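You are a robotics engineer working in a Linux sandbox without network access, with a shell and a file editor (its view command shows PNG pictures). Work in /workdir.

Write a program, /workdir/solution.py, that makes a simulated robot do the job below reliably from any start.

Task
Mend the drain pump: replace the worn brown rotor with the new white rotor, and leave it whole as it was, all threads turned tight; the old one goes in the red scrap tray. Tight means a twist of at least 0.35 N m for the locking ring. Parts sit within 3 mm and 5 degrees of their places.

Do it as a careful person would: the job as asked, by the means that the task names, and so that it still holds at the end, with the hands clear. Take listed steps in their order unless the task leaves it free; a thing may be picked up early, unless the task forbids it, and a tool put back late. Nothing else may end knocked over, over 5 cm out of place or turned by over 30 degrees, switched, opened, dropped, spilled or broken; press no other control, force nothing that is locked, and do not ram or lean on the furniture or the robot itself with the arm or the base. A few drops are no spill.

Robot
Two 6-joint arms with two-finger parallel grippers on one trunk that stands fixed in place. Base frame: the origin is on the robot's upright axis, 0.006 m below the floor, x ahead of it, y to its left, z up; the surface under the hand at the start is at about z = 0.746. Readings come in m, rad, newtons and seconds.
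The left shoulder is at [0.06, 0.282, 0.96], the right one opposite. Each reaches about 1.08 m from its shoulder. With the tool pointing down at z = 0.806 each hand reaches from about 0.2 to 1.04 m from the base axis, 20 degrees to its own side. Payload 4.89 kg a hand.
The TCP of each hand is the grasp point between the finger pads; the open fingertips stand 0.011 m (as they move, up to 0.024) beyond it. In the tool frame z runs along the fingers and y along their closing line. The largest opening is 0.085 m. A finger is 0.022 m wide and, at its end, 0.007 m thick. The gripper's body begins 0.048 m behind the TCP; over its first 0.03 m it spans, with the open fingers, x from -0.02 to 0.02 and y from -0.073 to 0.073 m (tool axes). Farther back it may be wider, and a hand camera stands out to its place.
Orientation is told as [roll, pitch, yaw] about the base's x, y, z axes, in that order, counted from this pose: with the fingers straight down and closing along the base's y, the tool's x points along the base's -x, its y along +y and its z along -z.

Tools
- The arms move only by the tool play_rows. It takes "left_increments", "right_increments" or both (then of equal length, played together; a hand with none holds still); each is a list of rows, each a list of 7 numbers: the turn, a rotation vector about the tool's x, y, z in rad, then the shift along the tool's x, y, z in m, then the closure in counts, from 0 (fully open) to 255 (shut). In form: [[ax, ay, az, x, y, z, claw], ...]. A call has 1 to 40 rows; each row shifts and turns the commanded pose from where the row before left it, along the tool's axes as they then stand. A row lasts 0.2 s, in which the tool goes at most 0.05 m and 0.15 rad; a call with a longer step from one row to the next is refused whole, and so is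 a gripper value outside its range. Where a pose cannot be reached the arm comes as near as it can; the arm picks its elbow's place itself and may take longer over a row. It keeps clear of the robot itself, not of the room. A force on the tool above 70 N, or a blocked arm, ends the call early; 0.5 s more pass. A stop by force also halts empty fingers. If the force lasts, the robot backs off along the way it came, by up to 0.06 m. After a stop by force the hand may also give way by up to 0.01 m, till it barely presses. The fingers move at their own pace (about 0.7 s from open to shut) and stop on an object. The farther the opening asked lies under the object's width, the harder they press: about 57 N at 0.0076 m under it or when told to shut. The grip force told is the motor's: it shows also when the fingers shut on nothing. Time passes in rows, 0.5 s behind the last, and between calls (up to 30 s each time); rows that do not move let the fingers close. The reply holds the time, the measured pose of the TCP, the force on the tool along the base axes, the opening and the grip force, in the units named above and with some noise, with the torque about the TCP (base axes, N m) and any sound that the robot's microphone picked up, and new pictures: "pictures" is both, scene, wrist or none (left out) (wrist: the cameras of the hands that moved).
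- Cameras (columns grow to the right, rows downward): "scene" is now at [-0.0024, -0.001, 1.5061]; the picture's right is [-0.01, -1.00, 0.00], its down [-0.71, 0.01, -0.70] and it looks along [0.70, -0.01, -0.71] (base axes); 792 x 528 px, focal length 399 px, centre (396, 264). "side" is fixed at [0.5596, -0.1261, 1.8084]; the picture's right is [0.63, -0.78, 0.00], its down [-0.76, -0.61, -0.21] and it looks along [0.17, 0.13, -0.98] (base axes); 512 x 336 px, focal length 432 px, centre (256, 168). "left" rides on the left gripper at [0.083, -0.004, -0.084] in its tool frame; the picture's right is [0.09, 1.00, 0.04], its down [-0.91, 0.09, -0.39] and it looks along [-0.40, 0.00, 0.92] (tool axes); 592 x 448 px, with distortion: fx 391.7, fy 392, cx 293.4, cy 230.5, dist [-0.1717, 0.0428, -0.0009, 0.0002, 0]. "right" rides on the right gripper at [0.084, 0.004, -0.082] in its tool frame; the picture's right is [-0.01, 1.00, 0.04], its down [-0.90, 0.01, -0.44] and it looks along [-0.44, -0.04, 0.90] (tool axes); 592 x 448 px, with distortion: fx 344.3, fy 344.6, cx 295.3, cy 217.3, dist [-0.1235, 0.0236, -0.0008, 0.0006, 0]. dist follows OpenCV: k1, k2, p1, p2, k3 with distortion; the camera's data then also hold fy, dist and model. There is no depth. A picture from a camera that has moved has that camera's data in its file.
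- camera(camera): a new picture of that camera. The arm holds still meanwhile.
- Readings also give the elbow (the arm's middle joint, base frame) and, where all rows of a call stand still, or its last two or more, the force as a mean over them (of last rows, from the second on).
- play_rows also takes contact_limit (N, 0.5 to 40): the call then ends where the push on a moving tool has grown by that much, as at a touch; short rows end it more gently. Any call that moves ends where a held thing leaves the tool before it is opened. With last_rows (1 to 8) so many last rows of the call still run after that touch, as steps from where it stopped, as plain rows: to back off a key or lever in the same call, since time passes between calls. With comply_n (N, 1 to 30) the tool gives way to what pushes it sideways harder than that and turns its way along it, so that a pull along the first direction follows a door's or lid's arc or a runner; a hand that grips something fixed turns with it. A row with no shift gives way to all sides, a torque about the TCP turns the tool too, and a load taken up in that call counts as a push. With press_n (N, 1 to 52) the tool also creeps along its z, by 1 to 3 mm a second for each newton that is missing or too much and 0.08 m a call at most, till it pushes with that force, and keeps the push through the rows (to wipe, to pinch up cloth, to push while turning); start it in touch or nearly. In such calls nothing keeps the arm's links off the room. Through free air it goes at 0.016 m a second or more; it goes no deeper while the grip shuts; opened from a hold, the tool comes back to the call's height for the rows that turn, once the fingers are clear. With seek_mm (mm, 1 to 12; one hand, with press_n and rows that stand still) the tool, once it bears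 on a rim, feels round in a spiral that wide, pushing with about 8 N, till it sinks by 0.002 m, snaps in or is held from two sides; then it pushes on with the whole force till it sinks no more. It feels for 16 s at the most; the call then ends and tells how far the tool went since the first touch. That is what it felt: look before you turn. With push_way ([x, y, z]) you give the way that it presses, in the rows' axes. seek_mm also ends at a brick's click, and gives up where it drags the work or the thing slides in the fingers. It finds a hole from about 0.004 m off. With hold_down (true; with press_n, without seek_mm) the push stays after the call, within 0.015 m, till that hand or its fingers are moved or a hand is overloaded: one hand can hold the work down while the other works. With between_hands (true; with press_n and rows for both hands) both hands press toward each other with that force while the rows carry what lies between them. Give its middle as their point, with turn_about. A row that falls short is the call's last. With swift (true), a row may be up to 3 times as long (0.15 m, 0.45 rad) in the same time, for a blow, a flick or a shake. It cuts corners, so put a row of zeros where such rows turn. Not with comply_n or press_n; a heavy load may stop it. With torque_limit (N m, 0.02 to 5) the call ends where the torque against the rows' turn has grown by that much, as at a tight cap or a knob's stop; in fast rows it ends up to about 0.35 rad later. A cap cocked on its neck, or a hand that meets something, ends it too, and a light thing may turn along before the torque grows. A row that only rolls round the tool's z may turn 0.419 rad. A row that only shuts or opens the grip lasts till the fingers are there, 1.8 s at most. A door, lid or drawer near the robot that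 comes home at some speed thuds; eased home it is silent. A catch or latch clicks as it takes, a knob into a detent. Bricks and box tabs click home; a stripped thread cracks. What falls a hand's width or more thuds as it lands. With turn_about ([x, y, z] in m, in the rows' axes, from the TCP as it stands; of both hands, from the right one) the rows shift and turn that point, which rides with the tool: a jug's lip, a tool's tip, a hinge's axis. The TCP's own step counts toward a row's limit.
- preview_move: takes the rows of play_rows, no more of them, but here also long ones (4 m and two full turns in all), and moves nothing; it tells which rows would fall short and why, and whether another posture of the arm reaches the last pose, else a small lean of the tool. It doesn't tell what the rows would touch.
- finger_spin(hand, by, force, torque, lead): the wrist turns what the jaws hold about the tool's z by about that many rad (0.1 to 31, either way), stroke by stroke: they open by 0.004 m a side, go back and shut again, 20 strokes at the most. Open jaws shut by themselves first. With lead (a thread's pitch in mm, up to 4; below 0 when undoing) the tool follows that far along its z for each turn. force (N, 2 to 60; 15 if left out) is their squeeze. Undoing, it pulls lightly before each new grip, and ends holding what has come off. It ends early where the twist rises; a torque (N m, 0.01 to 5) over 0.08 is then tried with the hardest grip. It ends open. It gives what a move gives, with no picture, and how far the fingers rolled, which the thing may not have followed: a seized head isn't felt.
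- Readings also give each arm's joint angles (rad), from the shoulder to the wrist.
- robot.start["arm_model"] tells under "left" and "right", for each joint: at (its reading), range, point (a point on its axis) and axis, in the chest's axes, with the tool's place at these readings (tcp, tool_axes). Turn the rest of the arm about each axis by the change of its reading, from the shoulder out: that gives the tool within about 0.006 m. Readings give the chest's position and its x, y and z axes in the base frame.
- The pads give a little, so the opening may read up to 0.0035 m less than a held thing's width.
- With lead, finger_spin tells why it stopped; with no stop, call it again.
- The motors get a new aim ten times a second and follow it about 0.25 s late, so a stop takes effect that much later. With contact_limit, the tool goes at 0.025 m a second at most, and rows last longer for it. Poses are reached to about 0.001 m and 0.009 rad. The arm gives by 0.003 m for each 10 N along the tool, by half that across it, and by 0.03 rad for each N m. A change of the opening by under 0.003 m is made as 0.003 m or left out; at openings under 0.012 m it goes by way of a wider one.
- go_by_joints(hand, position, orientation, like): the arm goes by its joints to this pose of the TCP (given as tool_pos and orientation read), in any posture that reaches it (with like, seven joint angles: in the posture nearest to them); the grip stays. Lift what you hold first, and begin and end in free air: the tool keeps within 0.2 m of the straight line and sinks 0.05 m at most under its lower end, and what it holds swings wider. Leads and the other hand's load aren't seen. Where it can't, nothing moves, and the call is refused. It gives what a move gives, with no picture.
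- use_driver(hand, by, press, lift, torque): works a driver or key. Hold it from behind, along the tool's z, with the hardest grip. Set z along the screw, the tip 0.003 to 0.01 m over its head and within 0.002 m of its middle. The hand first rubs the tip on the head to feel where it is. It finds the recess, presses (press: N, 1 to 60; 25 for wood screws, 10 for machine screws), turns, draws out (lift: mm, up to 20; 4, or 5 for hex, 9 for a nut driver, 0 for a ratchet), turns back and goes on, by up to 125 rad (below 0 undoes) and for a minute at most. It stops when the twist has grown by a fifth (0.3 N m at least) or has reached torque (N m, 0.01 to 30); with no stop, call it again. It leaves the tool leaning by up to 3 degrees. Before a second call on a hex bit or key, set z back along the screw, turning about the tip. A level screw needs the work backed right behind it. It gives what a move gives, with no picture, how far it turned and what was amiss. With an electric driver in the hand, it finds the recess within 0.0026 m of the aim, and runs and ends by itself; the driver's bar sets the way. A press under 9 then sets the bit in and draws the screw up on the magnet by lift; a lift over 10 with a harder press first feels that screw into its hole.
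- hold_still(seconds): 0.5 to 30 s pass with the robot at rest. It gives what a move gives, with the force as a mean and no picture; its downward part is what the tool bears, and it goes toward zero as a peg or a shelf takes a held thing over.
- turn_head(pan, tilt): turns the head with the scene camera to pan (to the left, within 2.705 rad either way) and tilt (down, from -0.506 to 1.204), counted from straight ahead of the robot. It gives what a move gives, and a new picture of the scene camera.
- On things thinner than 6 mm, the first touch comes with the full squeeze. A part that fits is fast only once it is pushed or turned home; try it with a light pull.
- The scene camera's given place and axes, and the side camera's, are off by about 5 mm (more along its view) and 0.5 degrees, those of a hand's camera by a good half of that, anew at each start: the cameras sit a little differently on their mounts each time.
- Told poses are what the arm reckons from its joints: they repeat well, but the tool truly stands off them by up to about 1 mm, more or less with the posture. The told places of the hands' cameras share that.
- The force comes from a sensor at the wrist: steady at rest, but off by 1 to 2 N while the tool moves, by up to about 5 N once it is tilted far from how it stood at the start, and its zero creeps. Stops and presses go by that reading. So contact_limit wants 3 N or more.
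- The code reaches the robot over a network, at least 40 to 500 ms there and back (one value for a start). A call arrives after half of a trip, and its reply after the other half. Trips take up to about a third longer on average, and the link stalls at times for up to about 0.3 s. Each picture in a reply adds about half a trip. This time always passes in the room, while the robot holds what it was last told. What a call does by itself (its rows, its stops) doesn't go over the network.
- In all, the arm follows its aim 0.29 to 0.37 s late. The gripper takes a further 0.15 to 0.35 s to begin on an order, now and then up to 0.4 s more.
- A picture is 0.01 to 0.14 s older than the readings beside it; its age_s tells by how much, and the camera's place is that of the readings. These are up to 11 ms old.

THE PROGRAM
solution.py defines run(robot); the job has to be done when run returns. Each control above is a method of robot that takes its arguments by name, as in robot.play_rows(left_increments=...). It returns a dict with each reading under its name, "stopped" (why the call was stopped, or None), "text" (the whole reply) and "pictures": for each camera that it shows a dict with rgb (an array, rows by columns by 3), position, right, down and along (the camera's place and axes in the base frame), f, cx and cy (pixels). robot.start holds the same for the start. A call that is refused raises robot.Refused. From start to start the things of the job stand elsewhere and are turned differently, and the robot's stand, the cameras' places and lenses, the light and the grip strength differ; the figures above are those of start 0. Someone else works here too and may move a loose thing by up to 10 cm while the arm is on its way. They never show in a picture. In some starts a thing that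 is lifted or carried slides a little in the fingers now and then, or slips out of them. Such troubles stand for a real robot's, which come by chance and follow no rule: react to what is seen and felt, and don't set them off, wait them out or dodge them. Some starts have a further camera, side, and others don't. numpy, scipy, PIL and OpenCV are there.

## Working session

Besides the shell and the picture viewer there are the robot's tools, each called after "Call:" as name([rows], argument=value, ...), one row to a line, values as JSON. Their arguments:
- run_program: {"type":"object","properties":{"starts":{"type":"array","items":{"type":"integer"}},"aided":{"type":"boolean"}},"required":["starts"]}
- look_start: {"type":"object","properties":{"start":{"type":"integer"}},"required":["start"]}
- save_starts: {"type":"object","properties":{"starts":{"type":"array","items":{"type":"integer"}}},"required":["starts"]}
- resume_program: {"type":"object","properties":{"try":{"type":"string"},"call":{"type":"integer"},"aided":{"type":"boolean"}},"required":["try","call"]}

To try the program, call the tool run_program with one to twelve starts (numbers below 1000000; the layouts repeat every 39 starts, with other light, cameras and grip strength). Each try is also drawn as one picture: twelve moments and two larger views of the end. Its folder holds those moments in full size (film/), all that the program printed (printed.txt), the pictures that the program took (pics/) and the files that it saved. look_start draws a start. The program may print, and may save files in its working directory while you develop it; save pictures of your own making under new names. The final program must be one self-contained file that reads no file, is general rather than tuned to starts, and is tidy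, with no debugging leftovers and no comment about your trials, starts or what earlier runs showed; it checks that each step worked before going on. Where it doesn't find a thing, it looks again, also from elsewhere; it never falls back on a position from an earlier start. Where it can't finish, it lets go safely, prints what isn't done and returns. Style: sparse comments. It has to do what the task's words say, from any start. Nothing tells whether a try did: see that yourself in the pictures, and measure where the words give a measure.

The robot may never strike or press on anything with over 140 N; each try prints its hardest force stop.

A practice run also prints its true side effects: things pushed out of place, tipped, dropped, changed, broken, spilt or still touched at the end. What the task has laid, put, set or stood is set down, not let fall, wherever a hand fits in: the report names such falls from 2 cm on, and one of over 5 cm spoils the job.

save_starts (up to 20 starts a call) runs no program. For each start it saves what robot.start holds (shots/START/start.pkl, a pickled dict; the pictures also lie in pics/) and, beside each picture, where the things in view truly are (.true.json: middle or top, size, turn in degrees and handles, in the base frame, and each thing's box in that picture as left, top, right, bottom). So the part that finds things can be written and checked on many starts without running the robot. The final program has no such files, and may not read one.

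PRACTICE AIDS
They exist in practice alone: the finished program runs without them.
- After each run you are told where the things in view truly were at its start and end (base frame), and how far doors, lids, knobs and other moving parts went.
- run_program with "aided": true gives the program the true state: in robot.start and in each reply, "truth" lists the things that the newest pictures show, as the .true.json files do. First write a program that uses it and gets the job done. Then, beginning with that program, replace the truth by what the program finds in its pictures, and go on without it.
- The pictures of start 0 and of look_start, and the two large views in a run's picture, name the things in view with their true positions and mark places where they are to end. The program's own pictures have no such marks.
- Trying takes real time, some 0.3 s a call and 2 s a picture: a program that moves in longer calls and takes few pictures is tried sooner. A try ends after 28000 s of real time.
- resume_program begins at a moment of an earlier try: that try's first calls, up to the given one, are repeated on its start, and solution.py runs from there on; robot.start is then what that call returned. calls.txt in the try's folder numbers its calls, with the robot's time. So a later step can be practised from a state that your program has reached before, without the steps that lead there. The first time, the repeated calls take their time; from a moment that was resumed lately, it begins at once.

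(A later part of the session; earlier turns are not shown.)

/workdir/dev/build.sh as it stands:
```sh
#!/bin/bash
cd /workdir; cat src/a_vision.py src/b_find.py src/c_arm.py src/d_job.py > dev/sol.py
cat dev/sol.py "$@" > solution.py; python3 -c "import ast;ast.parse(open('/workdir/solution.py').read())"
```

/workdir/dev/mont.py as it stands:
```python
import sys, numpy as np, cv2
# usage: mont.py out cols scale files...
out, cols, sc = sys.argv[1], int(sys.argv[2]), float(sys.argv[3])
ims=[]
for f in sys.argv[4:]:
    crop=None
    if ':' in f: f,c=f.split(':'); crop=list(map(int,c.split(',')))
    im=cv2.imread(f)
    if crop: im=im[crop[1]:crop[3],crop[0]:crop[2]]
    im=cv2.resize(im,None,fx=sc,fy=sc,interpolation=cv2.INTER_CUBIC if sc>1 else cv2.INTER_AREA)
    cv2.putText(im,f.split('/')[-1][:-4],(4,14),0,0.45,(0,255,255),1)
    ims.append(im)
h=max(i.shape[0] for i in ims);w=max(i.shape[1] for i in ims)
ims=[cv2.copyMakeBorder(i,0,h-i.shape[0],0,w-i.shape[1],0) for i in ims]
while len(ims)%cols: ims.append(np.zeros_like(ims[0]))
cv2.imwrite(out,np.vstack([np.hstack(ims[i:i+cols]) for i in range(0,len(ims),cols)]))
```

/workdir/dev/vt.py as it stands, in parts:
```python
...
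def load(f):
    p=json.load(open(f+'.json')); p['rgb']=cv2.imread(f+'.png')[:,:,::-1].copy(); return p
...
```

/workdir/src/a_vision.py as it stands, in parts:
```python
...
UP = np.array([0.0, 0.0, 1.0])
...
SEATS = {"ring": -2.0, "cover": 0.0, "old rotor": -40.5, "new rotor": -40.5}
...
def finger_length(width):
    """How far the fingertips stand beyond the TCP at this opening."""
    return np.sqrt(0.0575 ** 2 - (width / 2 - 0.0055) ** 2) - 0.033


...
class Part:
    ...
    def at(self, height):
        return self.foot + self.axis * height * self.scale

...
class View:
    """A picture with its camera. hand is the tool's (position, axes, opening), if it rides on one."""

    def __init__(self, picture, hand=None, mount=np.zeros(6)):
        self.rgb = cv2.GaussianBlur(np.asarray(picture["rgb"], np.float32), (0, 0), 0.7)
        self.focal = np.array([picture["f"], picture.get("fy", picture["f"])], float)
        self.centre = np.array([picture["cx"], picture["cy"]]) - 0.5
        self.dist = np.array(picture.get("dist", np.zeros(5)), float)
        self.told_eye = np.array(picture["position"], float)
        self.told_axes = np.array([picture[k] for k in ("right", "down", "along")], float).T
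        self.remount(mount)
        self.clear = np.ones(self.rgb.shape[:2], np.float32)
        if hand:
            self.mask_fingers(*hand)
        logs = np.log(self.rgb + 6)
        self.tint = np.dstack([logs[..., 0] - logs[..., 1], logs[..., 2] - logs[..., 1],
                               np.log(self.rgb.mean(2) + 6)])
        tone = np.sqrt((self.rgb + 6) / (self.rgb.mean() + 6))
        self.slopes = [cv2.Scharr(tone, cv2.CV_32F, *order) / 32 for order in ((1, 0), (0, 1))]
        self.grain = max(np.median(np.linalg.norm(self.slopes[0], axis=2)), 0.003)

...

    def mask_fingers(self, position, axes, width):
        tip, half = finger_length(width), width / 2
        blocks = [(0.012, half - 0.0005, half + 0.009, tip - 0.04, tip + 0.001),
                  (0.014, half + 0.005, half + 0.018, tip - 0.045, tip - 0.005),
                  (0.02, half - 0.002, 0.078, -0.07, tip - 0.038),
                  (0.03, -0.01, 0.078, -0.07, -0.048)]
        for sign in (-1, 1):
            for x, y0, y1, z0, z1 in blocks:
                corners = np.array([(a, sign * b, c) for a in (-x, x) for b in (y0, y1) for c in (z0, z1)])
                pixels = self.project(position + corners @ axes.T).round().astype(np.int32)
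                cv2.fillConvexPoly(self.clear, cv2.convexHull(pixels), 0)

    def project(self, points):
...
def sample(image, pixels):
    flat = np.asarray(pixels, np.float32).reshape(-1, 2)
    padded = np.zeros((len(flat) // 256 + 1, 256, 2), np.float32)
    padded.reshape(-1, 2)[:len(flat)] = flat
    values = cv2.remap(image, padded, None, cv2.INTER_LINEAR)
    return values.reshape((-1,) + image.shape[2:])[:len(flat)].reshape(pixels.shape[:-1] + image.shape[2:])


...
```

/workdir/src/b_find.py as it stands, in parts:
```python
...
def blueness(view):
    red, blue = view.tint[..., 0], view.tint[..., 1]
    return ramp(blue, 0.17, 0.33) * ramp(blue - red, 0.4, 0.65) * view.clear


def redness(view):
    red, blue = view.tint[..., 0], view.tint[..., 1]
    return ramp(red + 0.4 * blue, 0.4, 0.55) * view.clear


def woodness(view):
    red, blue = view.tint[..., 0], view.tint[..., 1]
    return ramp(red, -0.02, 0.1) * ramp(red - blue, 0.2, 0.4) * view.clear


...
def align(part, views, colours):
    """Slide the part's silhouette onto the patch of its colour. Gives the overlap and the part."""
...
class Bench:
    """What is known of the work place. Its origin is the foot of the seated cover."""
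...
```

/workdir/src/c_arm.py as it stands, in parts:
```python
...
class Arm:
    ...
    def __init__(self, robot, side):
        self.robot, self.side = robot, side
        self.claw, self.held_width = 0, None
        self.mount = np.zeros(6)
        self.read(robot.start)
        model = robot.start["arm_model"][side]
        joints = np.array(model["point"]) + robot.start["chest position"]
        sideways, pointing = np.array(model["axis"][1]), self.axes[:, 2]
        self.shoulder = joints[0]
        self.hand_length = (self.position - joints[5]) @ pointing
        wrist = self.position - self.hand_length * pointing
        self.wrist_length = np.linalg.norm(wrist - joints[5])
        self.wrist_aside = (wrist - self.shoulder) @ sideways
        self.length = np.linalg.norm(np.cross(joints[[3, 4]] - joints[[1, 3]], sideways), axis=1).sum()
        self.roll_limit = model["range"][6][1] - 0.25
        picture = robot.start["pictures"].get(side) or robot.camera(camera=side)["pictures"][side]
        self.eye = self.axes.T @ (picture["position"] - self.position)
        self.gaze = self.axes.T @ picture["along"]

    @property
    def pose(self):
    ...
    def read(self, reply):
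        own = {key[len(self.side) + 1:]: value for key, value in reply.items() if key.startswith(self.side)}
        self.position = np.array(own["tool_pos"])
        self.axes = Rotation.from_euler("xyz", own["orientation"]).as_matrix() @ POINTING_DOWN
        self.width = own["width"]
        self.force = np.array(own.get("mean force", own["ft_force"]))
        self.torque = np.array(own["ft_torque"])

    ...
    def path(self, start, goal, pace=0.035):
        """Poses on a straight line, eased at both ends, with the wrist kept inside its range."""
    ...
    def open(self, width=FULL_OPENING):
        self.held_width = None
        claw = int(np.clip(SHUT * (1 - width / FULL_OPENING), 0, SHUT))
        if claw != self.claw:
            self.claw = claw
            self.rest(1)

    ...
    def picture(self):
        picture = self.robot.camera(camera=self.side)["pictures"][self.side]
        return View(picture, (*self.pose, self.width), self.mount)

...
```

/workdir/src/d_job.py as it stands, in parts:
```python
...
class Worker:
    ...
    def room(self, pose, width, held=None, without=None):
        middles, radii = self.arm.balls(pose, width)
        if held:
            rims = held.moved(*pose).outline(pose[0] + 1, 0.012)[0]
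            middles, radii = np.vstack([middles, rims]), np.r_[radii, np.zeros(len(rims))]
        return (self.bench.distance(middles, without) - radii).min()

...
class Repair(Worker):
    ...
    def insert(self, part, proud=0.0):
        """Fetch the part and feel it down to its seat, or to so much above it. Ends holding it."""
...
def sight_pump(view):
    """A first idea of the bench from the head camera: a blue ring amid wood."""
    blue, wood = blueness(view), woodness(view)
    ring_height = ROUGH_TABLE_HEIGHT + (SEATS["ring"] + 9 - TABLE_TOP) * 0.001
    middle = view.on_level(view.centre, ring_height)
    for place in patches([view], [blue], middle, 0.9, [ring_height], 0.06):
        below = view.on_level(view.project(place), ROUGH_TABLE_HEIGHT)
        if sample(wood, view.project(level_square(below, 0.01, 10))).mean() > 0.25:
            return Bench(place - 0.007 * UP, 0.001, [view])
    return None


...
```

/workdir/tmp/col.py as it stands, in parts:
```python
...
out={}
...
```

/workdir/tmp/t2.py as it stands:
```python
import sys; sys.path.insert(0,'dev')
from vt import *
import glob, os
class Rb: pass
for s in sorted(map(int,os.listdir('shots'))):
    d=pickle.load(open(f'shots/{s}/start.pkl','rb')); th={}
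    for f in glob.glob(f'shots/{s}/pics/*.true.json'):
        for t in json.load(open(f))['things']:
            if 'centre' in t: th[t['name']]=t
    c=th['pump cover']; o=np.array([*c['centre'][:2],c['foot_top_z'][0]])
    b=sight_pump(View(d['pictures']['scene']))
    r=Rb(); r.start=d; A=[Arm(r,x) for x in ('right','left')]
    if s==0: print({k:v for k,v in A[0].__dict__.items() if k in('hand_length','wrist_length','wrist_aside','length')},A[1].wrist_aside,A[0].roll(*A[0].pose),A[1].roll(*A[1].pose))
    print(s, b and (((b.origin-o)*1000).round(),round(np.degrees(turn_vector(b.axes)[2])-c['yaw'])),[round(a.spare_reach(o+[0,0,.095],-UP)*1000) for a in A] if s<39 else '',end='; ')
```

```bash
cd /workdir && python3 tmp/t2.py; ls shots/800007/pics; cat shots/800007/pics/*scene.true.json | head -60
```

```text
{'hand_length': np.float64(0.24219999999999997), 'wrist_length': np.float64(0.09977399460781353), 'wrist_aside': np.float64(0.13369739999999997), 'length': np.float64(0.817085885186706)} -0.13404092999999997 -0.14409430875723364 -0.0012998053465204538
0 (array([-14.,   0.,  -6.]), 0) [101, 60]; 1 (array([-26.,   3.,   5.]), -2) [17, -1]; 2 (array([-42.,  13.,   7.]), 5) [53, 30]; 3 (array([-33.,  -4.,  12.]), -1) [65, 45]; 4 (array([-16.,   0.,  -3.]), -1) [72, -28]; 5 (array([-49.,   2.,   9.]), -1) [130, 6]; 6 (array([-20.,   7.,   8.]), 0) [17, 58]; 7 (array([-16.,  -2.,   3.]), 0) [52, 82]; 8 (array([-26.,  -2.,   4.]), -2) [106, -28]; 9 (array([-33.,  -2.,  13.]), -3) [79, 67]; 10 (array([-42.,   8.,  14.]), 5) [167, 44]; 11 (array([-24.,   5.,  12.]), 0) [61, -21]; 12 (array([-7., -4.,  7.]), 0) [22, 17]; 13 (array([-26.,   2.,  12.]), 0) [35, -7]; 14 (array([-22.,   1.,   8.]), -2) [143, -29]; 15 (array([-10.,  -3.,  10.]), -4) [42, 40]; 16 (array([-46.,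   2.,  10.]), 3) [68, 116]; 17 (array([-47., -12.,  12.]), 1) [66, 72]; 18 (array([-17.,   4.,   1.]), 0) [127, 44]; 19 (array([-30., -17.,  10.]), -4) [-8, 100]; 20 (array([-23.,  -4.,   6.]), 1) [68, 22]; 21 (array([-26.,   4.,  16.]), 8) [256, 254]; 22 (array([-35.,   9.,   4.]), 4) [80, -66]; 23 (array([-41.,   1.,  12.]), -2) [91, 43]; 24 (array([-47.,   6.,  18.]), 2) [75, -55]; 25 (array([-42.,  -1.,  11.]), -1) [71, 7]; 26 (array([-17.,   2.,   0.]), 0) [39, 3]; 27 (array([-37., -15.,   2.]), -2) [63, 9]; 28 (array([-21.,   1.,   6.]), -2) [63, 61]; 29 (array([-33.,  -3.,  10.]), 5) [165, 218]; 30 (array([-28.,   9.,   9.]), 5) [47, 66]; 31 (array([-31.,  -6.,   0.]), 0) [64, -17]; 32 (array([-13.,  -2.,   4.]), -4) [25, 98]; 33 (array([-34.,  -2.,   1.]), -1) [43, -38]; 34 (array([-19.,  -2.,  -3.]), -3) [138, 29]; 35 (array([-25.,  -2.,   6.]), -1) [55, 79]; 36 (array([-27.,  -2.,  -5.]), -3) [217, -128]; 37 (array([-24.,   3.,   6.]), -2) [77, 60]; 38 (array([-34.,   6.,   2.]), -2) [105, 12]; 39 (array([-16.,  -3.,  -6.]), 0) ; 40 (array([-16., -10.,   5.]), -2) ; 41 (array([-43.,  -5.,   7.]), 4) ; 42 (array([-38.,  -4.,  12.]), -3) ; 48 (array([-35.,   5.,  13.]), 0) ; 57 (array([-41.,  15.,   1.]), -1) ; 58 (array([-36.,   5.,  10.]), 2) ; 96 (array([-1., -5.,  1.]), -2) ; 135 (array([-37.,  -2.,   1.]), -2) ; 1000 (array([-35.,   5.,  11.]), -2) ; 2001 (array([-40., -13.,   7.]), -2) ; 30002 (array([-39.,  -7.,  12.]), -2) ; 123456 (array([-32.,   7.,  16.]), 4) ; 400003 (array([-44.,  -0.,  10.]), 2) ; 500004 (array([-47.,  -0.,  18.]), 1) ; 600005 (array([-39., -12.,  10.]), 3) ; 654321 (array([-17.,   4.,   1.]), -2) ; 700006 (array([-3.,  5., -3.]), -2) ; 800007 None ; 900008 (array([-29.,   3.,   9.]), 0) ; 999999 (array([-3.,  8., -6.]), 1) ; 000_left.json
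000_left.png
000_left.true.json
000_right.json
000_right.png
000_right.true.json
000_scene.json
000_scene.png
000_scene.true.json
000_side.json
000_side.png
000_side.true.json
{"time_s": 0.0, "things": [{"name": "white rotor", "centre": [0.845, -0.194, 0.791], "size": [0.036, 0.036, 0.062], "yaw": 3.0, "tilt": 0, "foot_top_z": [0.759, 0.822], "box": [469, 217, 481, 237]}, {"name": "pump cover", "centre": [0.759, -0.041, 0.858], "size": [0.053, 0.053, 0.047], "yaw": -44.0, "tilt": 0, "foot_top_z": [0.835, 0.882], "box": [415, 217, 431, 235]}, {"name": "locking ring", "centre": [0.759, -0.041, 0.842], "size": [0.062, 0.062, 0.018], "yaw": -44.0, "tilt": 0, "foot_top_z": [0.833, 0.851], "box": [411, 223, 435, 243]}, {"name": "worn brown rotor", "centre": [0.759, -0.041, 0.823], "size": [0.036, 0.036, 0.062], "yaw": -44.0, "tilt": 0, "foot_top_z": [0.792, 0.854]}, {"name": "red scrap tray", "top": [0.64, 0.094, 0.763], "size": [0.105, 0.125], "yaw": 127.0}, {"name": "long silver link", "centre": [0.543, 0.294, 0.759], "size": [0.173, 0.016, 0.025], "yaw": -148.0, "tilt": 0, "foot_top_z": [0.746, 0.771], "box": [270, 290, 298, 345]}, {"name": "red scrap tray", "centre": [0.64, 0.094, 0.772], "size": [0.116, 0.135, 0.025], "yaw": 127.0, "tilt": 0, "foot_top_z": [0.759, 0.784], "box": [338, 257, 401, 312]}, {"name": "pump motor", "centre": [0.781, -0.034, 0.8], "size": [0.091, 0.101, 0.082], "yaw": -44.0, "tilt": 0, "foot_top_z": [0.759, 0.841], "box": [396, 226, 439, 261]}, {"name": "pump work board", "centre": [0.789, -0.01, 0.764], "size": [0.495, 0.237, 0.034], "yaw": -44.0, "tilt": 0, "foot_top_z": [0.746, 0.781], "box": [315, 194, 485, 325]}]}
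```

View /workdir/start0/pics/000_scene.png

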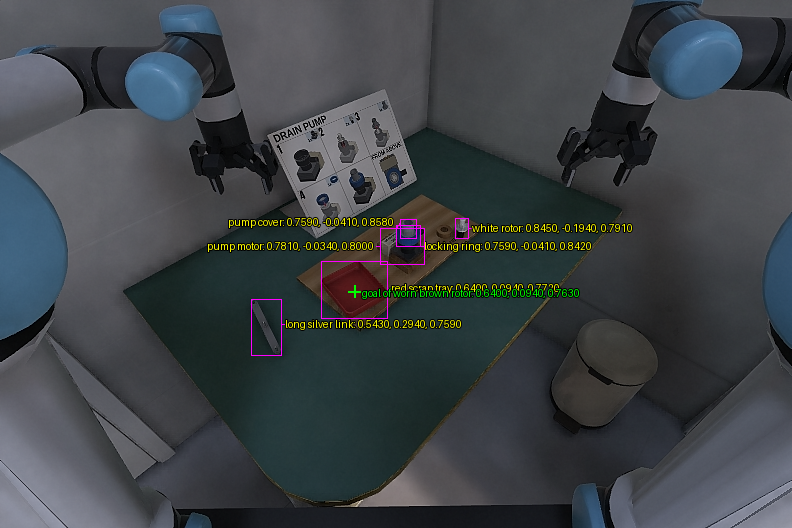

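```bash
cd /workdir && cat > tmp/t3.py <<'E'
import sys; sys.path.insert(0,'dev')
from vt import *
import glob, os
ims=[]
for s in [800007,0,5,19,21,96]:
    d=pickle.load(open(f'shots/{s}/start.pkl','rb')); th={}
    for f in glob.glob(f'shots/{s}/pics/*.true.json'):
        for t in json.load(open(f))['things']:
            if 'centre' in t: th[t['name']]=t
    v=View(d['pictures']['scene']); c=v.project(np.array(th['locking ring']['centre'])).round().astype(int)
    crop=lambda im: cv2.resize(im[c[1]-40:c[1]+40,c[0]-40:c[0]+40],(240,240),interpolation=cv2.INTER_NEAREST)
    ims.append(np.vstack([crop(np.asarray(d['pictures']['scene']['rgb'])[:,:,::-1]),crop((np.dstack([blueness(v),woodness(v),redness(v)])*255).astype(np.uint8))]))
cv2.imwrite('tmp/a1.png',np.hstack(ims))
E
python3 tmp/t3.py
```

```text
(no output)
```

View /workdir/tmp/a1.png

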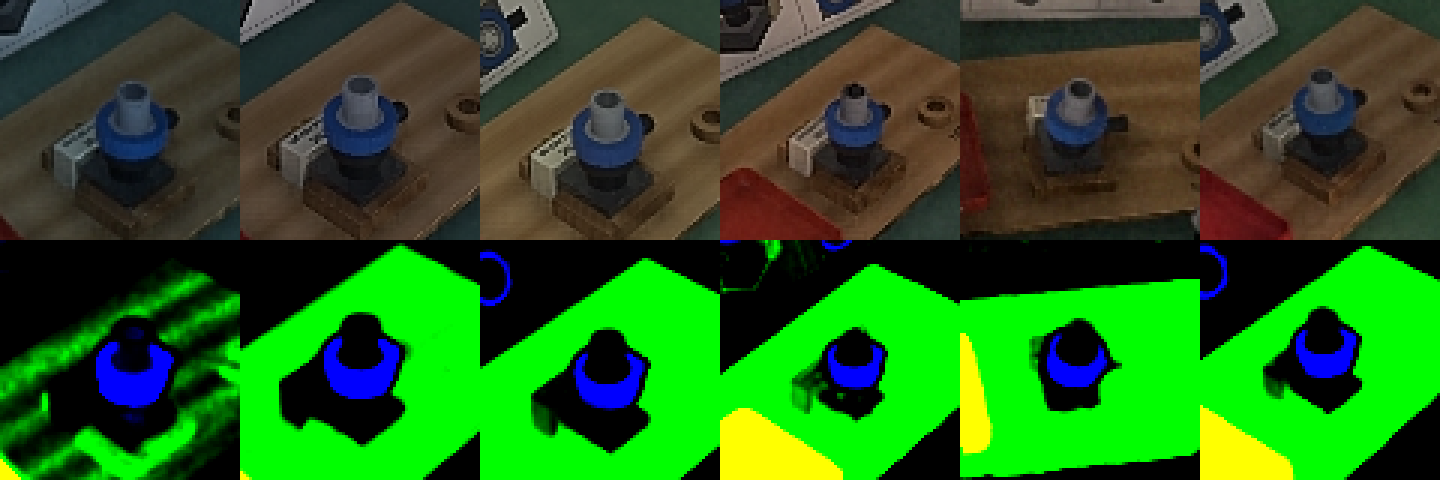

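```bash
cd /workdir && cat tmp/col.py; python3 dev/mont.py tmp/a2.png 4 0.6 shots/800007/pics/000_right.png shots/21/pics/000_right.png shots/5/pics/000_right.png shots/96/pics/000_right.png shots/800007/pics/000_left.png shots/21/pics/000_left.png shots/5/pics/000_left.png shots/96/pics/000_left.png
```

```text
import sys; sys.path.insert(0,'dev')
from vt import *
import glob, os
K=np.load('tmp/K.npy')
out={}
for s in sorted(map(int,os.listdir('shots'))):
    d=pickle.load(open(f'shots/{s}/start.pkl','rb')); th={}
    for f in glob.glob(f'shots/{s}/pics/*.true.json'):
        for t in json.load(open(f))['things']:
            if 'centre' in t: th[t['name']]=t
    c=th['pump cover']; k=K[s%39]/1000
    cov=Part('cover',np.array([*c['centre'][:2],c['foot_top_z'][0]]),UP,k)
    Rz=turn([0,0,np.radians(c['yaw'])])
    for cam in ('scene','right','left'):
        hand=None if cam=='scene' else (np.array(d[cam+'_tool_pos']),POINTING_DOWN,0.085)
        v=View(d['pictures'][cam],hand)
        ch=np.log((v.rgb[...,[0,2]]+4)/(v.rgb[...,1:2]+4)); L=np.log(v.rgb.mean(2)+4)
        F=np.dstack([ch,L]).astype(np.float32)
        g=np.array([(x,y,0) for x in np.linspace(-1,1,15) for y in np.linspace(-1,1,15)])
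        def get(p,r):
            px=v.project(p+g*r)
            if sample(v.clear,px).min()<1: return None
            return sample(F,px)
        res={}
        x=get(cov.foot+Rz@[0,-170,-83]*k,0.05)
        if x is not None: res['table']=np.median(x,0)
        x=get(cov.foot+Rz@[80,-35,-71]*k,0.02)
        if x is not None: res['wood']=np.median(x,0)
        x=get(cov.at(10),0.028)
        if x is not None: res['ring']=np.median(x[np.argsort(x[:,0]-x[:,1])[:70]],0)
        x=get(cov.at(35),0.016)
        if x is not None:
            x=x[np.abs(x[:,0]-x[:,1])<0.4]
            if len(x)>20: res['cover']=np.median(x[np.argsort(-x[:,2])[:30]],0)
        x=get(np.array(th['white rotor']['centre'])+[0,0,.01],0.02)
        if x is not None: res['white']=np.median(x[np.argsort(-x[:,2]-x[:,1])[:50]],0)
        if 'red scrap tray' in th:
            x=get(np.array(th['red scrap tray']['centre']),0.03)
            if x is not None: res['tray']=np.median(x,0)
        for n,x in res.items():
            out.setdefault((cam=='scene',n),[]).append(x)
            for ref in ('cover','table','wood'):
                if ref in res and n!=ref and cam!='scene' and (ref=='cover' or n=='white'): out.setdefault((False,n+'-'+ref),[]).append(x-res[ref])
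        out.setdefault((cam=='scene','grain'),[]).append([v.grain*100,d['pictures'][cam]['f'],0])
        if cam!='scene':
            out.setdefault((False,'mountp'),[]).append(POINTING_DOWN.T@(v.eye-hand[0])*1000)
            out.setdefault((False,'tcp px'),[]).append([*v.project(hand[0]),np.degrees(np.arccos(-v.axes[2,2]))])
for k in sorted(out):
    x=np.array(out[k]); print(k,len(x),'min',x.min(0).round(2),'med',np.median(x,0).round(2),'max',x.max(0).round(2))
```

View /workdir/tmp/a2.png

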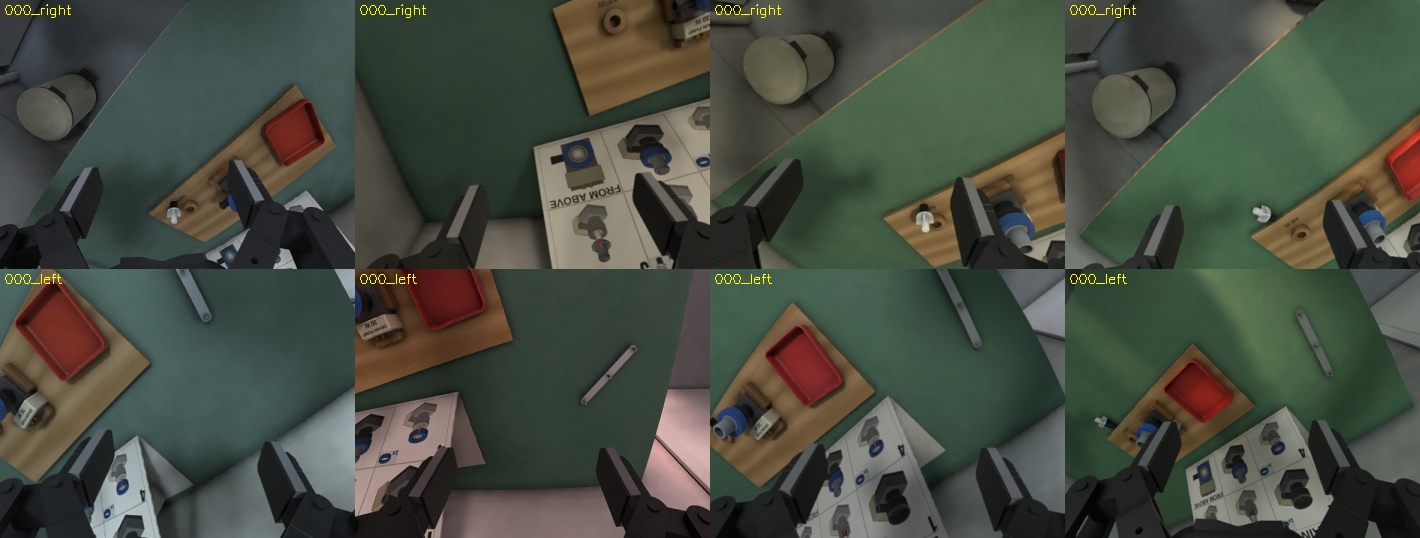

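```bash
cd /workdir && python3 - <<'E'
s=open('tmp/col.py').read()
s=s.replace("F=np.dstack([ch,L]).astype(np.float32)","""F=v.tint.copy()
        if WB:
            if hand is None: cast=np.median(F.reshape(-1,3),0)
            else:
                tip=finger_length(0.085)
                pts=np.array([(x,sg*(0.0425+y),tip-z) for sg in(-1,1) for x,y in [(-0.006,0),(0,0),(0.006,0),(0.011,0.001),(0.011,0.004)] for z in np.arange(0.008,0.036,0.002)])
                cast=np.median(sample(F,v.project(hand[0]+pts@hand[1].T)),0)
            out.setdefault((cam=='scene','cast'),[]).append(cast.copy())
            F[...,:2]-=cast[:2]""").replace("out={}","out={};WB=int(sys.argv[1])")
open('tmp/col2.py','w').write(s)
E
python3 tmp/col2.py 0 | grep -v "mountp\|tcp\|grain"; echo;  python3 tmp/col2.py 1 | grep -v "mountp\|tcp\|grain\|-cover\|white-"
```

```text
(False, 'cover') 23 min [-0.1  -0.09  4.43] med [-0.04  0.03  4.68] max [0.05 0.13 4.92]
(False, 'ring') 23 min [-0.78  0.37  3.87] med [-0.53  0.55  4.24] max [-0.29  0.65  4.42]
(False, 'ring-cover') 22 min [-0.68  0.41 -0.64] med [-0.48  0.5  -0.47] max [-0.34  0.58 -0.38]
(False, 'table') 78 min [-0.46 -0.31  3.95] med [-0.27 -0.16  4.38] max [-0.12  0.03  4.75]
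(False, 'table-cover') 14 min [-0.31 -0.33 -0.59] med [-0.21 -0.16 -0.38] max [-0.16 -0.06 -0.11]
(False, 'tray') 71 min [ 0.78 -0.59  3.75] med [ 1.01 -0.15  4.19] max [1.26 0.2  4.66]
(False, 'tray-cover') 13 min [ 0.86 -0.32 -0.72] med [ 1.01 -0.11 -0.54] max [ 1.2   0.05 -0.35]
(False, 'white') 48 min [-0.09 -0.13  4.62] med [-0.01 -0.04  5.06] max [0.08 0.05 5.3 ]
(False, 'white-cover') 10 min [ 0.02 -0.07  0.19] med [ 0.03 -0.05  0.24] max [ 0.04 -0.03  0.41]
(False, 'white-table') 43 min [ 0.18 -0.    0.35] med [0.26 0.12 0.66] max [0.39 0.29 0.86]
(False, 'white-wood') 35 min [-0.27 -0.5   0.36] med [-0.23  0.36  0.56] max [0.41 0.46 0.75]
(False, 'wood') 63 min [-0.42 -0.53  4.01] med [ 0.2  -0.36  4.49] max [0.33 0.55 4.7 ]
(False, 'wood-cover') 22 min [-0.38 -0.51 -0.46] med [ 0.24 -0.4  -0.27] max [ 0.31  0.49 -0.04]
(True, 'cover') 60 min [-0.14 -0.28  4.17] med [-0.02  0.01  4.55] max [0.15 0.13 4.79]
(True, 'ring') 60 min [-0.62  0.16  3.85] med [-0.44  0.43  4.06] max [-0.05  0.65  4.26]
(True, 'table') 60 min [-0.44 -0.35  3.66] med [-0.27 -0.18  4.18] max [-0.09  0.04  4.51]
(True, 'tray') 59 min [ 0.87 -0.58  3.6 ] med [ 1.05 -0.15  4.  ] max [1.33 0.21 4.27]
(True, 'white') 60 min [-0.16 -0.13  4.43] med [-0.01 -0.04  4.86] max [0.1  0.12 5.14]
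(True, 'wood') 60 min [ 0.06 -0.67  4.03] med [ 0.23 -0.42  4.3 ] max [ 0.39 -0.25  4.55]

(False, 'cast') 120 min [-0.13 -0.21  3.19] med [-0.01 -0.06  3.51] max [0.12 0.1  3.86]
(False, 'cover') 23 min [-0.04  0.03  4.43] med [-0.02  0.06  4.68] max [0.02 0.09 4.92]
(False, 'ring') 23 min [-0.72  0.48  3.87] med [-0.51  0.56  4.24] max [-0.37  0.65  4.42]
(False, 'table') 78 min [-0.39 -0.27  3.95] med [-0.25 -0.09  4.38] max [-0.18  0.03  4.75]
(False, 'tray') 71 min [ 0.84 -0.42  3.75] med [ 1.01 -0.09  4.19] max [1.3  0.16 4.66]
(False, 'white') 48 min [-0.06 -0.03  4.62] med [0.   0.02 5.06] max [0.04 0.1  5.3 ]
(False, 'wood') 63 min [-0.42 -0.42  4.01] med [ 0.22 -0.32  4.49] max [0.31 0.55 4.7 ]
(True, 'cast') 60 min [-0.22 -0.16  4.15] med [-0.02 -0.04  4.39] max [0.12 0.13 4.7 ]
(True, 'cover') 60 min [-0.04 -0.16  4.17] med [-0.01  0.06  4.55] max [0.17 0.09 4.79]
(True, 'ring') 60 min [-0.62  0.2   3.85] med [-0.43  0.5   4.06] max [-0.06  0.65  4.26]
(True, 'table') 60 min [-0.37 -0.27  3.66] med [-0.26 -0.12  4.18] max [-0.18 -0.01  4.51]
(True, 'tray') 59 min [ 0.92 -0.51  3.6 ] med [ 1.06 -0.1   4.  ] max [1.35 0.19 4.27]
(True, 'white') 60 min [-0.08 -0.05  4.43] med [0.01 0.   4.86] max [0.06 0.03 5.14]
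(True, 'wood') 60 min [ 0.2  -0.56  4.03] med [ 0.24 -0.37  4.3 ] max [ 0.31 -0.28  4.55]
```

```bash
cd /workdir && python3 - <<'E'
import re
def sub(f,a,b):
    s=open(f).read(); assert s.count(a)==1,(f,a,s.count(a)); open(f,'w').write(s.replace(a,b))
sub('src/a_vision.py','def __init__(self, picture, hand=None, mount=np.zeros(6)):','def __init__(self, picture, hand=None, mount=np.zeros(6), cast=None):')
sub('src/a_vision.py','''                               np.log(self.rgb.mean(2) + 6)])
''','''                               np.log(self.rgb.mean(2) + 6)])
        self.cast = self.colour_cast(hand) if cast is None else cast
        self.tint[..., :2] -= self.cast
''')
sub('src/a_vision.py','''    def mask_fingers(self''','''    def colour_cast(self, hand):
        """The tint of what ought to be grey: the finger pads, or else most of the room."""
        if not hand:
            return np.median(self.tint[..., :2], axis=(0, 1))
        position, axes, width = hand
        pads = np.array([(x, sign * width / 2, finger_length(width) - z) for sign in (-1, 1)
                         for x in (-0.006, 0, 0.006, 0.011) for z in np.arange(0.008, 0.036, 0.002)])
        return np.median(sample(self.tint, self.project(position + pads @ axes.T))[:, :2], axis=0)

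    def mask_fingers(self''')
sub('src/c_arm.py','''        self.gaze = self.axes.T @ picture["along"]
''','''        self.gaze = self.axes.T @ picture["along"]
        self.cast = View(picture, (*self.pose, self.width)).cast
''')
sub('src/c_arm.py','View(picture, (*self.pose, self.width), self.mount)','View(picture, (*self.pose, self.width), self.mount, self.cast)')
sub('src/d_job.py','''            return Bench(place - 0.007 * UP, 0.001, [view])''','''            _, ring = align(Part("ring", place - 0.009 * UP, UP, 0.001), [view], [(blue, blue)])
            return Bench(ring.at(-SEATS["ring"]), ring.scale, [view])''')
E
cat > dev/sub.py <<'E'
def sub(f,a,b):
    f={'a':'a_vision','b':'b_find','c':'c_arm','d':'d_job'}.get(f,f); f=f if '/' in f else f'/workdir/src/{f}.py'
    s=open(f).read(); assert s.count(a)==1,(f,a,s.count(a)); open(f,'w').write(s.replace(a,b))
E
dev/build.sh dev/debug.py; python3 tmp/t2.py | sed 's/array//g'
```

```text
{'hand_length': np.float64(0.24219999999999997), 'wrist_length': np.float64(0.09977399460781353), 'wrist_aside': np.float64(0.13369739999999997), 'length': np.float64(0.817085885186706)} -0.13404092999999997 -0.14409430875723364 -0.0012998053465204538
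0 (([-6.,  2.,  3.]), -1) [101, 60]; 1 (([-18.,   3.,  14.]), 0) [17, -1]; 2 (([-34.,  13.,  16.]), -1) [53, 30]; 3 (([-23.,  -4.,  19.]), -1) [65, 45]; 4 (([-9., -1.,  6.]), 0) [72, -28]; 5 (([-41.,   1.,  18.]), 1) [130, 6]; 6 (([-13.,   5.,  17.]), 0) [17, 58]; 7 (([-8., -4., 12.]), 0) [52, 82]; 8 (([-18.,  -1.,  13.]), 1) [106, -28]; 9 (([-25.,  -2.,  22.]), 0) [79, 67]; 10 (([-30.,   7.,  23.]), 0) [167, 44]; 11 (([-18.,   5.,  20.]), -1) [61, -21]; 12 (([ 1., -4., 16.]), 0) [22, 17]; 13 (([-20.,   1.,  20.]), -1) [35, -7]; 14 (([-15.,  -1.,  16.]), 0) [143, -29]; 15 (([-3., -1., 19.]), 0) [42, 40]; 16 (([-37.,   3.,  19.]), 0) [68, 116]; 17 (([-38., -10.,  22.]), -1) [66, 72]; 18 (([-9.,  5., 10.]), 0) [127, 44]; 19 (([-23., -14.,  19.]), -1) [-8, 100]; 20 (([-16.,  -4.,  15.]), 1) [68, 22]; 21 (([-15.,   4.,  25.]), 3) [256, 254]; 22 (([-27.,  10.,  13.]), -1) [80, -66]; 23 (([-35.,  -2.,  20.]), 0) [91, 43]; 24 (([-39.,   5.,  27.]), -1) [75, -55]; 25 (([-34.,  -3.,  20.]), 0) [71, 7]; 26 (([-7.,  2.,  8.]), 0) [39, 3]; 27 (([-31., -18.,  10.]), -1) [63, 9]; 28 (([-12.,   3.,  17.]), 2) [63, 61]; 29 (([-24.,  -1.,  18.]), 0) [165, 218]; 30 (([-20.,  11.,  18.]), 1) [47, 66]; 31 (([-25.,  -8.,   8.]), 0) [64, -17]; 32 (([-5.,  1., 13.]), 1) [25, 98]; 33 (([-26.,  -1.,  10.]), 2) [43, -38]; 34 (([-11.,  -3.,   6.]), 0) [138, 29]; 35 (([-18.,   1.,  14.]), 0) [55, 79]; 36 (([-19.,  -4.,   5.]), 0) [217, -128]; 37 (([-17.,   3.,  13.]), 0) [77, 60]; 38 (([-27.,   4.,  10.]), -1) [105, 12]; 39 (([-6., -2.,  5.]), -1) ; 40 (([-10., -10.,  13.]), 0) ; 41 (([-35.,  -4.,  16.]), -1) ; 42 (([-30.,  -7.,  21.]), -1) ; 48 (([-27.,   3.,  22.]), 0) ; 57 (([-32.,  16.,  11.]), 0) ; 58 (([-28.,   6.,  19.]), 0) ; 96 (([ 7., -6., 10.]), -1) ; 135 (([-27.,   1.,  11.]), -1) ; 1000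 (([-28.,   6.,  20.]), -1) ; 2001 (([-32., -13.,  16.]), 0) ; 30002 (([-31.,  -6.,  21.]), 0) ; 123456 (([-21.,   7.,  25.]), -2) ; 400003 (([-36.,  -1.,  19.]), 1) ; 500004 (([-41.,   1.,  26.]), -1) ; 600005 (([-30., -12.,  18.]), -2) ; 654321 (([-9.,  5., 10.]), -1) ; 700006 (([4., 4., 6.]), 1) ; 800007 (([-16.,  -9.,   4.]), 0) ; 900008 (([-21.,   4.,  18.]), 0) ; 999999 (([5., 7., 3.]), 0) ; 
```

Call:
run_program(starts=[0], aided=true)

```text
start 0: the program ran to its end; ended at 2573 s after 950 calls; force stops 1, the hardest at 111 N; side effects: pump board was pushed out of place; picture: runs/011_start0/film.png
truly, at the start (base frame, m): white rotor middle [0.845, -0.194, 0.791], turned 3.0 degrees; pump cover middle [0.759, -0.041, 0.858], turned -44.0 degrees; locking ring middle [0.759, -0.041, 0.842], turned -44.0 degrees; worn brown rotor middle [0.759, -0.041, 0.823], turned -44.0 degrees; red scrap tray top [0.64, 0.094, 0.763], turned 127.0 degrees; long silver link middle [0.543, 0.294, 0.759], turned -148.0 degrees; red scrap tray middle [0.64, 0.094, 0.772], turned 127.0 degrees; pump motor middle [0.781, -0.034, 0.8], turned -44.0 degrees
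truly, at the end (base frame, m): white rotor middle [0.662, -0.232, 0.791], turned -4.0 degrees; pump cover middle [0.504, -0.179, 0.77], turned -46.0 degrees; locking ring middle [0.585, -0.227, 0.756], turned 171.0 degrees; worn brown rotor middle [0.59, -0.073, 0.826], turned -50.0 degrees; red scrap tray top [0.49, 0.077, 0.763], turned 120.0 degrees; pump motor middle [0.615, -0.067, 0.807], turned -50.0 degrees; pump work board middle [0.626, -0.043, 0.764], turned -50.0 degrees; red scrap tray middle [0.49, 0.077, 0.772], turned 120.0 degrees; long silver link middle [0.543, 0.294, 0.759], turned -148.0 degrees
o be seen.
[2121.1 c787 v373] tray [0.489  0.0764 0.7717] [0.1395 0.1159 0.028 ] [0.49, 0.077, 0.772]
[2133.2 c793 v376] examine old rotor NONE best 0.23 of 24 first [0.16, 0.14]
[2145.3 c797 v378] examine old rotor NONE best 0.26 of 24 first [0.25, 0.2]
[2156.7 c801 v380] examine old rotor NONE best 0.15 of 24 first [0.12, 0.08]
[2180.2 c811 v385] examine old rotor NONE best 0.06 of 3 first [0.06, 0.06]
[2194.1 c817 v388] examine old rotor NONE best 0 of 0 first []
[2222.1 c829 v394] examine old rotor NONE best 0.09 of 24 first [0.06, 0.05]
[2234.1 c833 v396] examine old rotor NONE best 0.1 of 24 first [0.08, 0.06]
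[2246.4 c837 v398] examine old rotor NONE best 0.15 of 25 first [0.12, 0.09]
[2264.9 c843 v401] examine old rotor NONE best 0.07 of 9 first [0.07, 0.05]
[2275.2 c847 v403] examine old rotor NONE best 0.04 of 8 first [0.04, 0.02]
[2285.6 c851 v405] examine old rotor NONE best 0.05 of 8 first [0.02, 0.03]
[2312.4 c859 v409] examine old rotor NONE best 0.14 of 13 first [0.09, 0.07]
[2331.5 c865 v412] examine old rotor NONE best 0.06 of 8 first [0.04, 0.06]
[2342.5 c869 v414] examine old rotor NONE best 0.07 of 8 first [0.04, 0.02]
While trying to put the worn rotor in the scrap tray: the old rotor is nowhere to be seen.
[2355.8 c873 v416] tray [0.4888 0.0763 0.7717] [0.1396 0.1164 0.028 ] [0.49, 0.077, 0.772]
[2367.9 c879 v419] examine old rotor NONE best 0.21 of 24 first [0.21, 0.14]
[2379.9 c883 v421] examine old rotor NONE best 0.23 of 25 first [0.12, 0.11]
[2391.8 c887 v423] examine old rotor NONE best 0.2 of 24 first [0.12, 0.13]
[2415.6 c897 v428] examine old rotor NONE best 0.12 of 14 first [0.07, 0.09]
[2430.2 c903 v431] examine old rotor NONE best 0 of 0 first []
[2457.8 c915 v437] examine old rotor NONE best 0.14 of 24 first [0.07, 0.08]
[2469.8 c919 v439] examine old rotor NONE best 0.13 of 24 first [0.08, 0.08]
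[2487.8 c925 v442] examine old rotor NONE best 0.07 of 9 first [0.06, 0.07]
[2497.9 c929 v444] examine old rotor NONE best 0.09 of 17 first [0.03, 0.09]
[2527.5 c937 v448] examine old rotor NONE best 0.14 of 19 first [0.08, 0.06]
[2547.3 c943 v451] examine old rotor NONE best 0.11 of 8 first [0.03, 0.04]
[2558.1 c947 v453] examine old rotor NONE best 0.05 of 8 first [0.05, 0.04]
While trying to put the worn rotor in the scrap tray: the old rotor is nowhere to be seen.
Not done: put the worn rotor in the scrap tray; put in the new rotor; put back the cover; screw the locking ring tight; check the scrap tray; take the hand clear.
```

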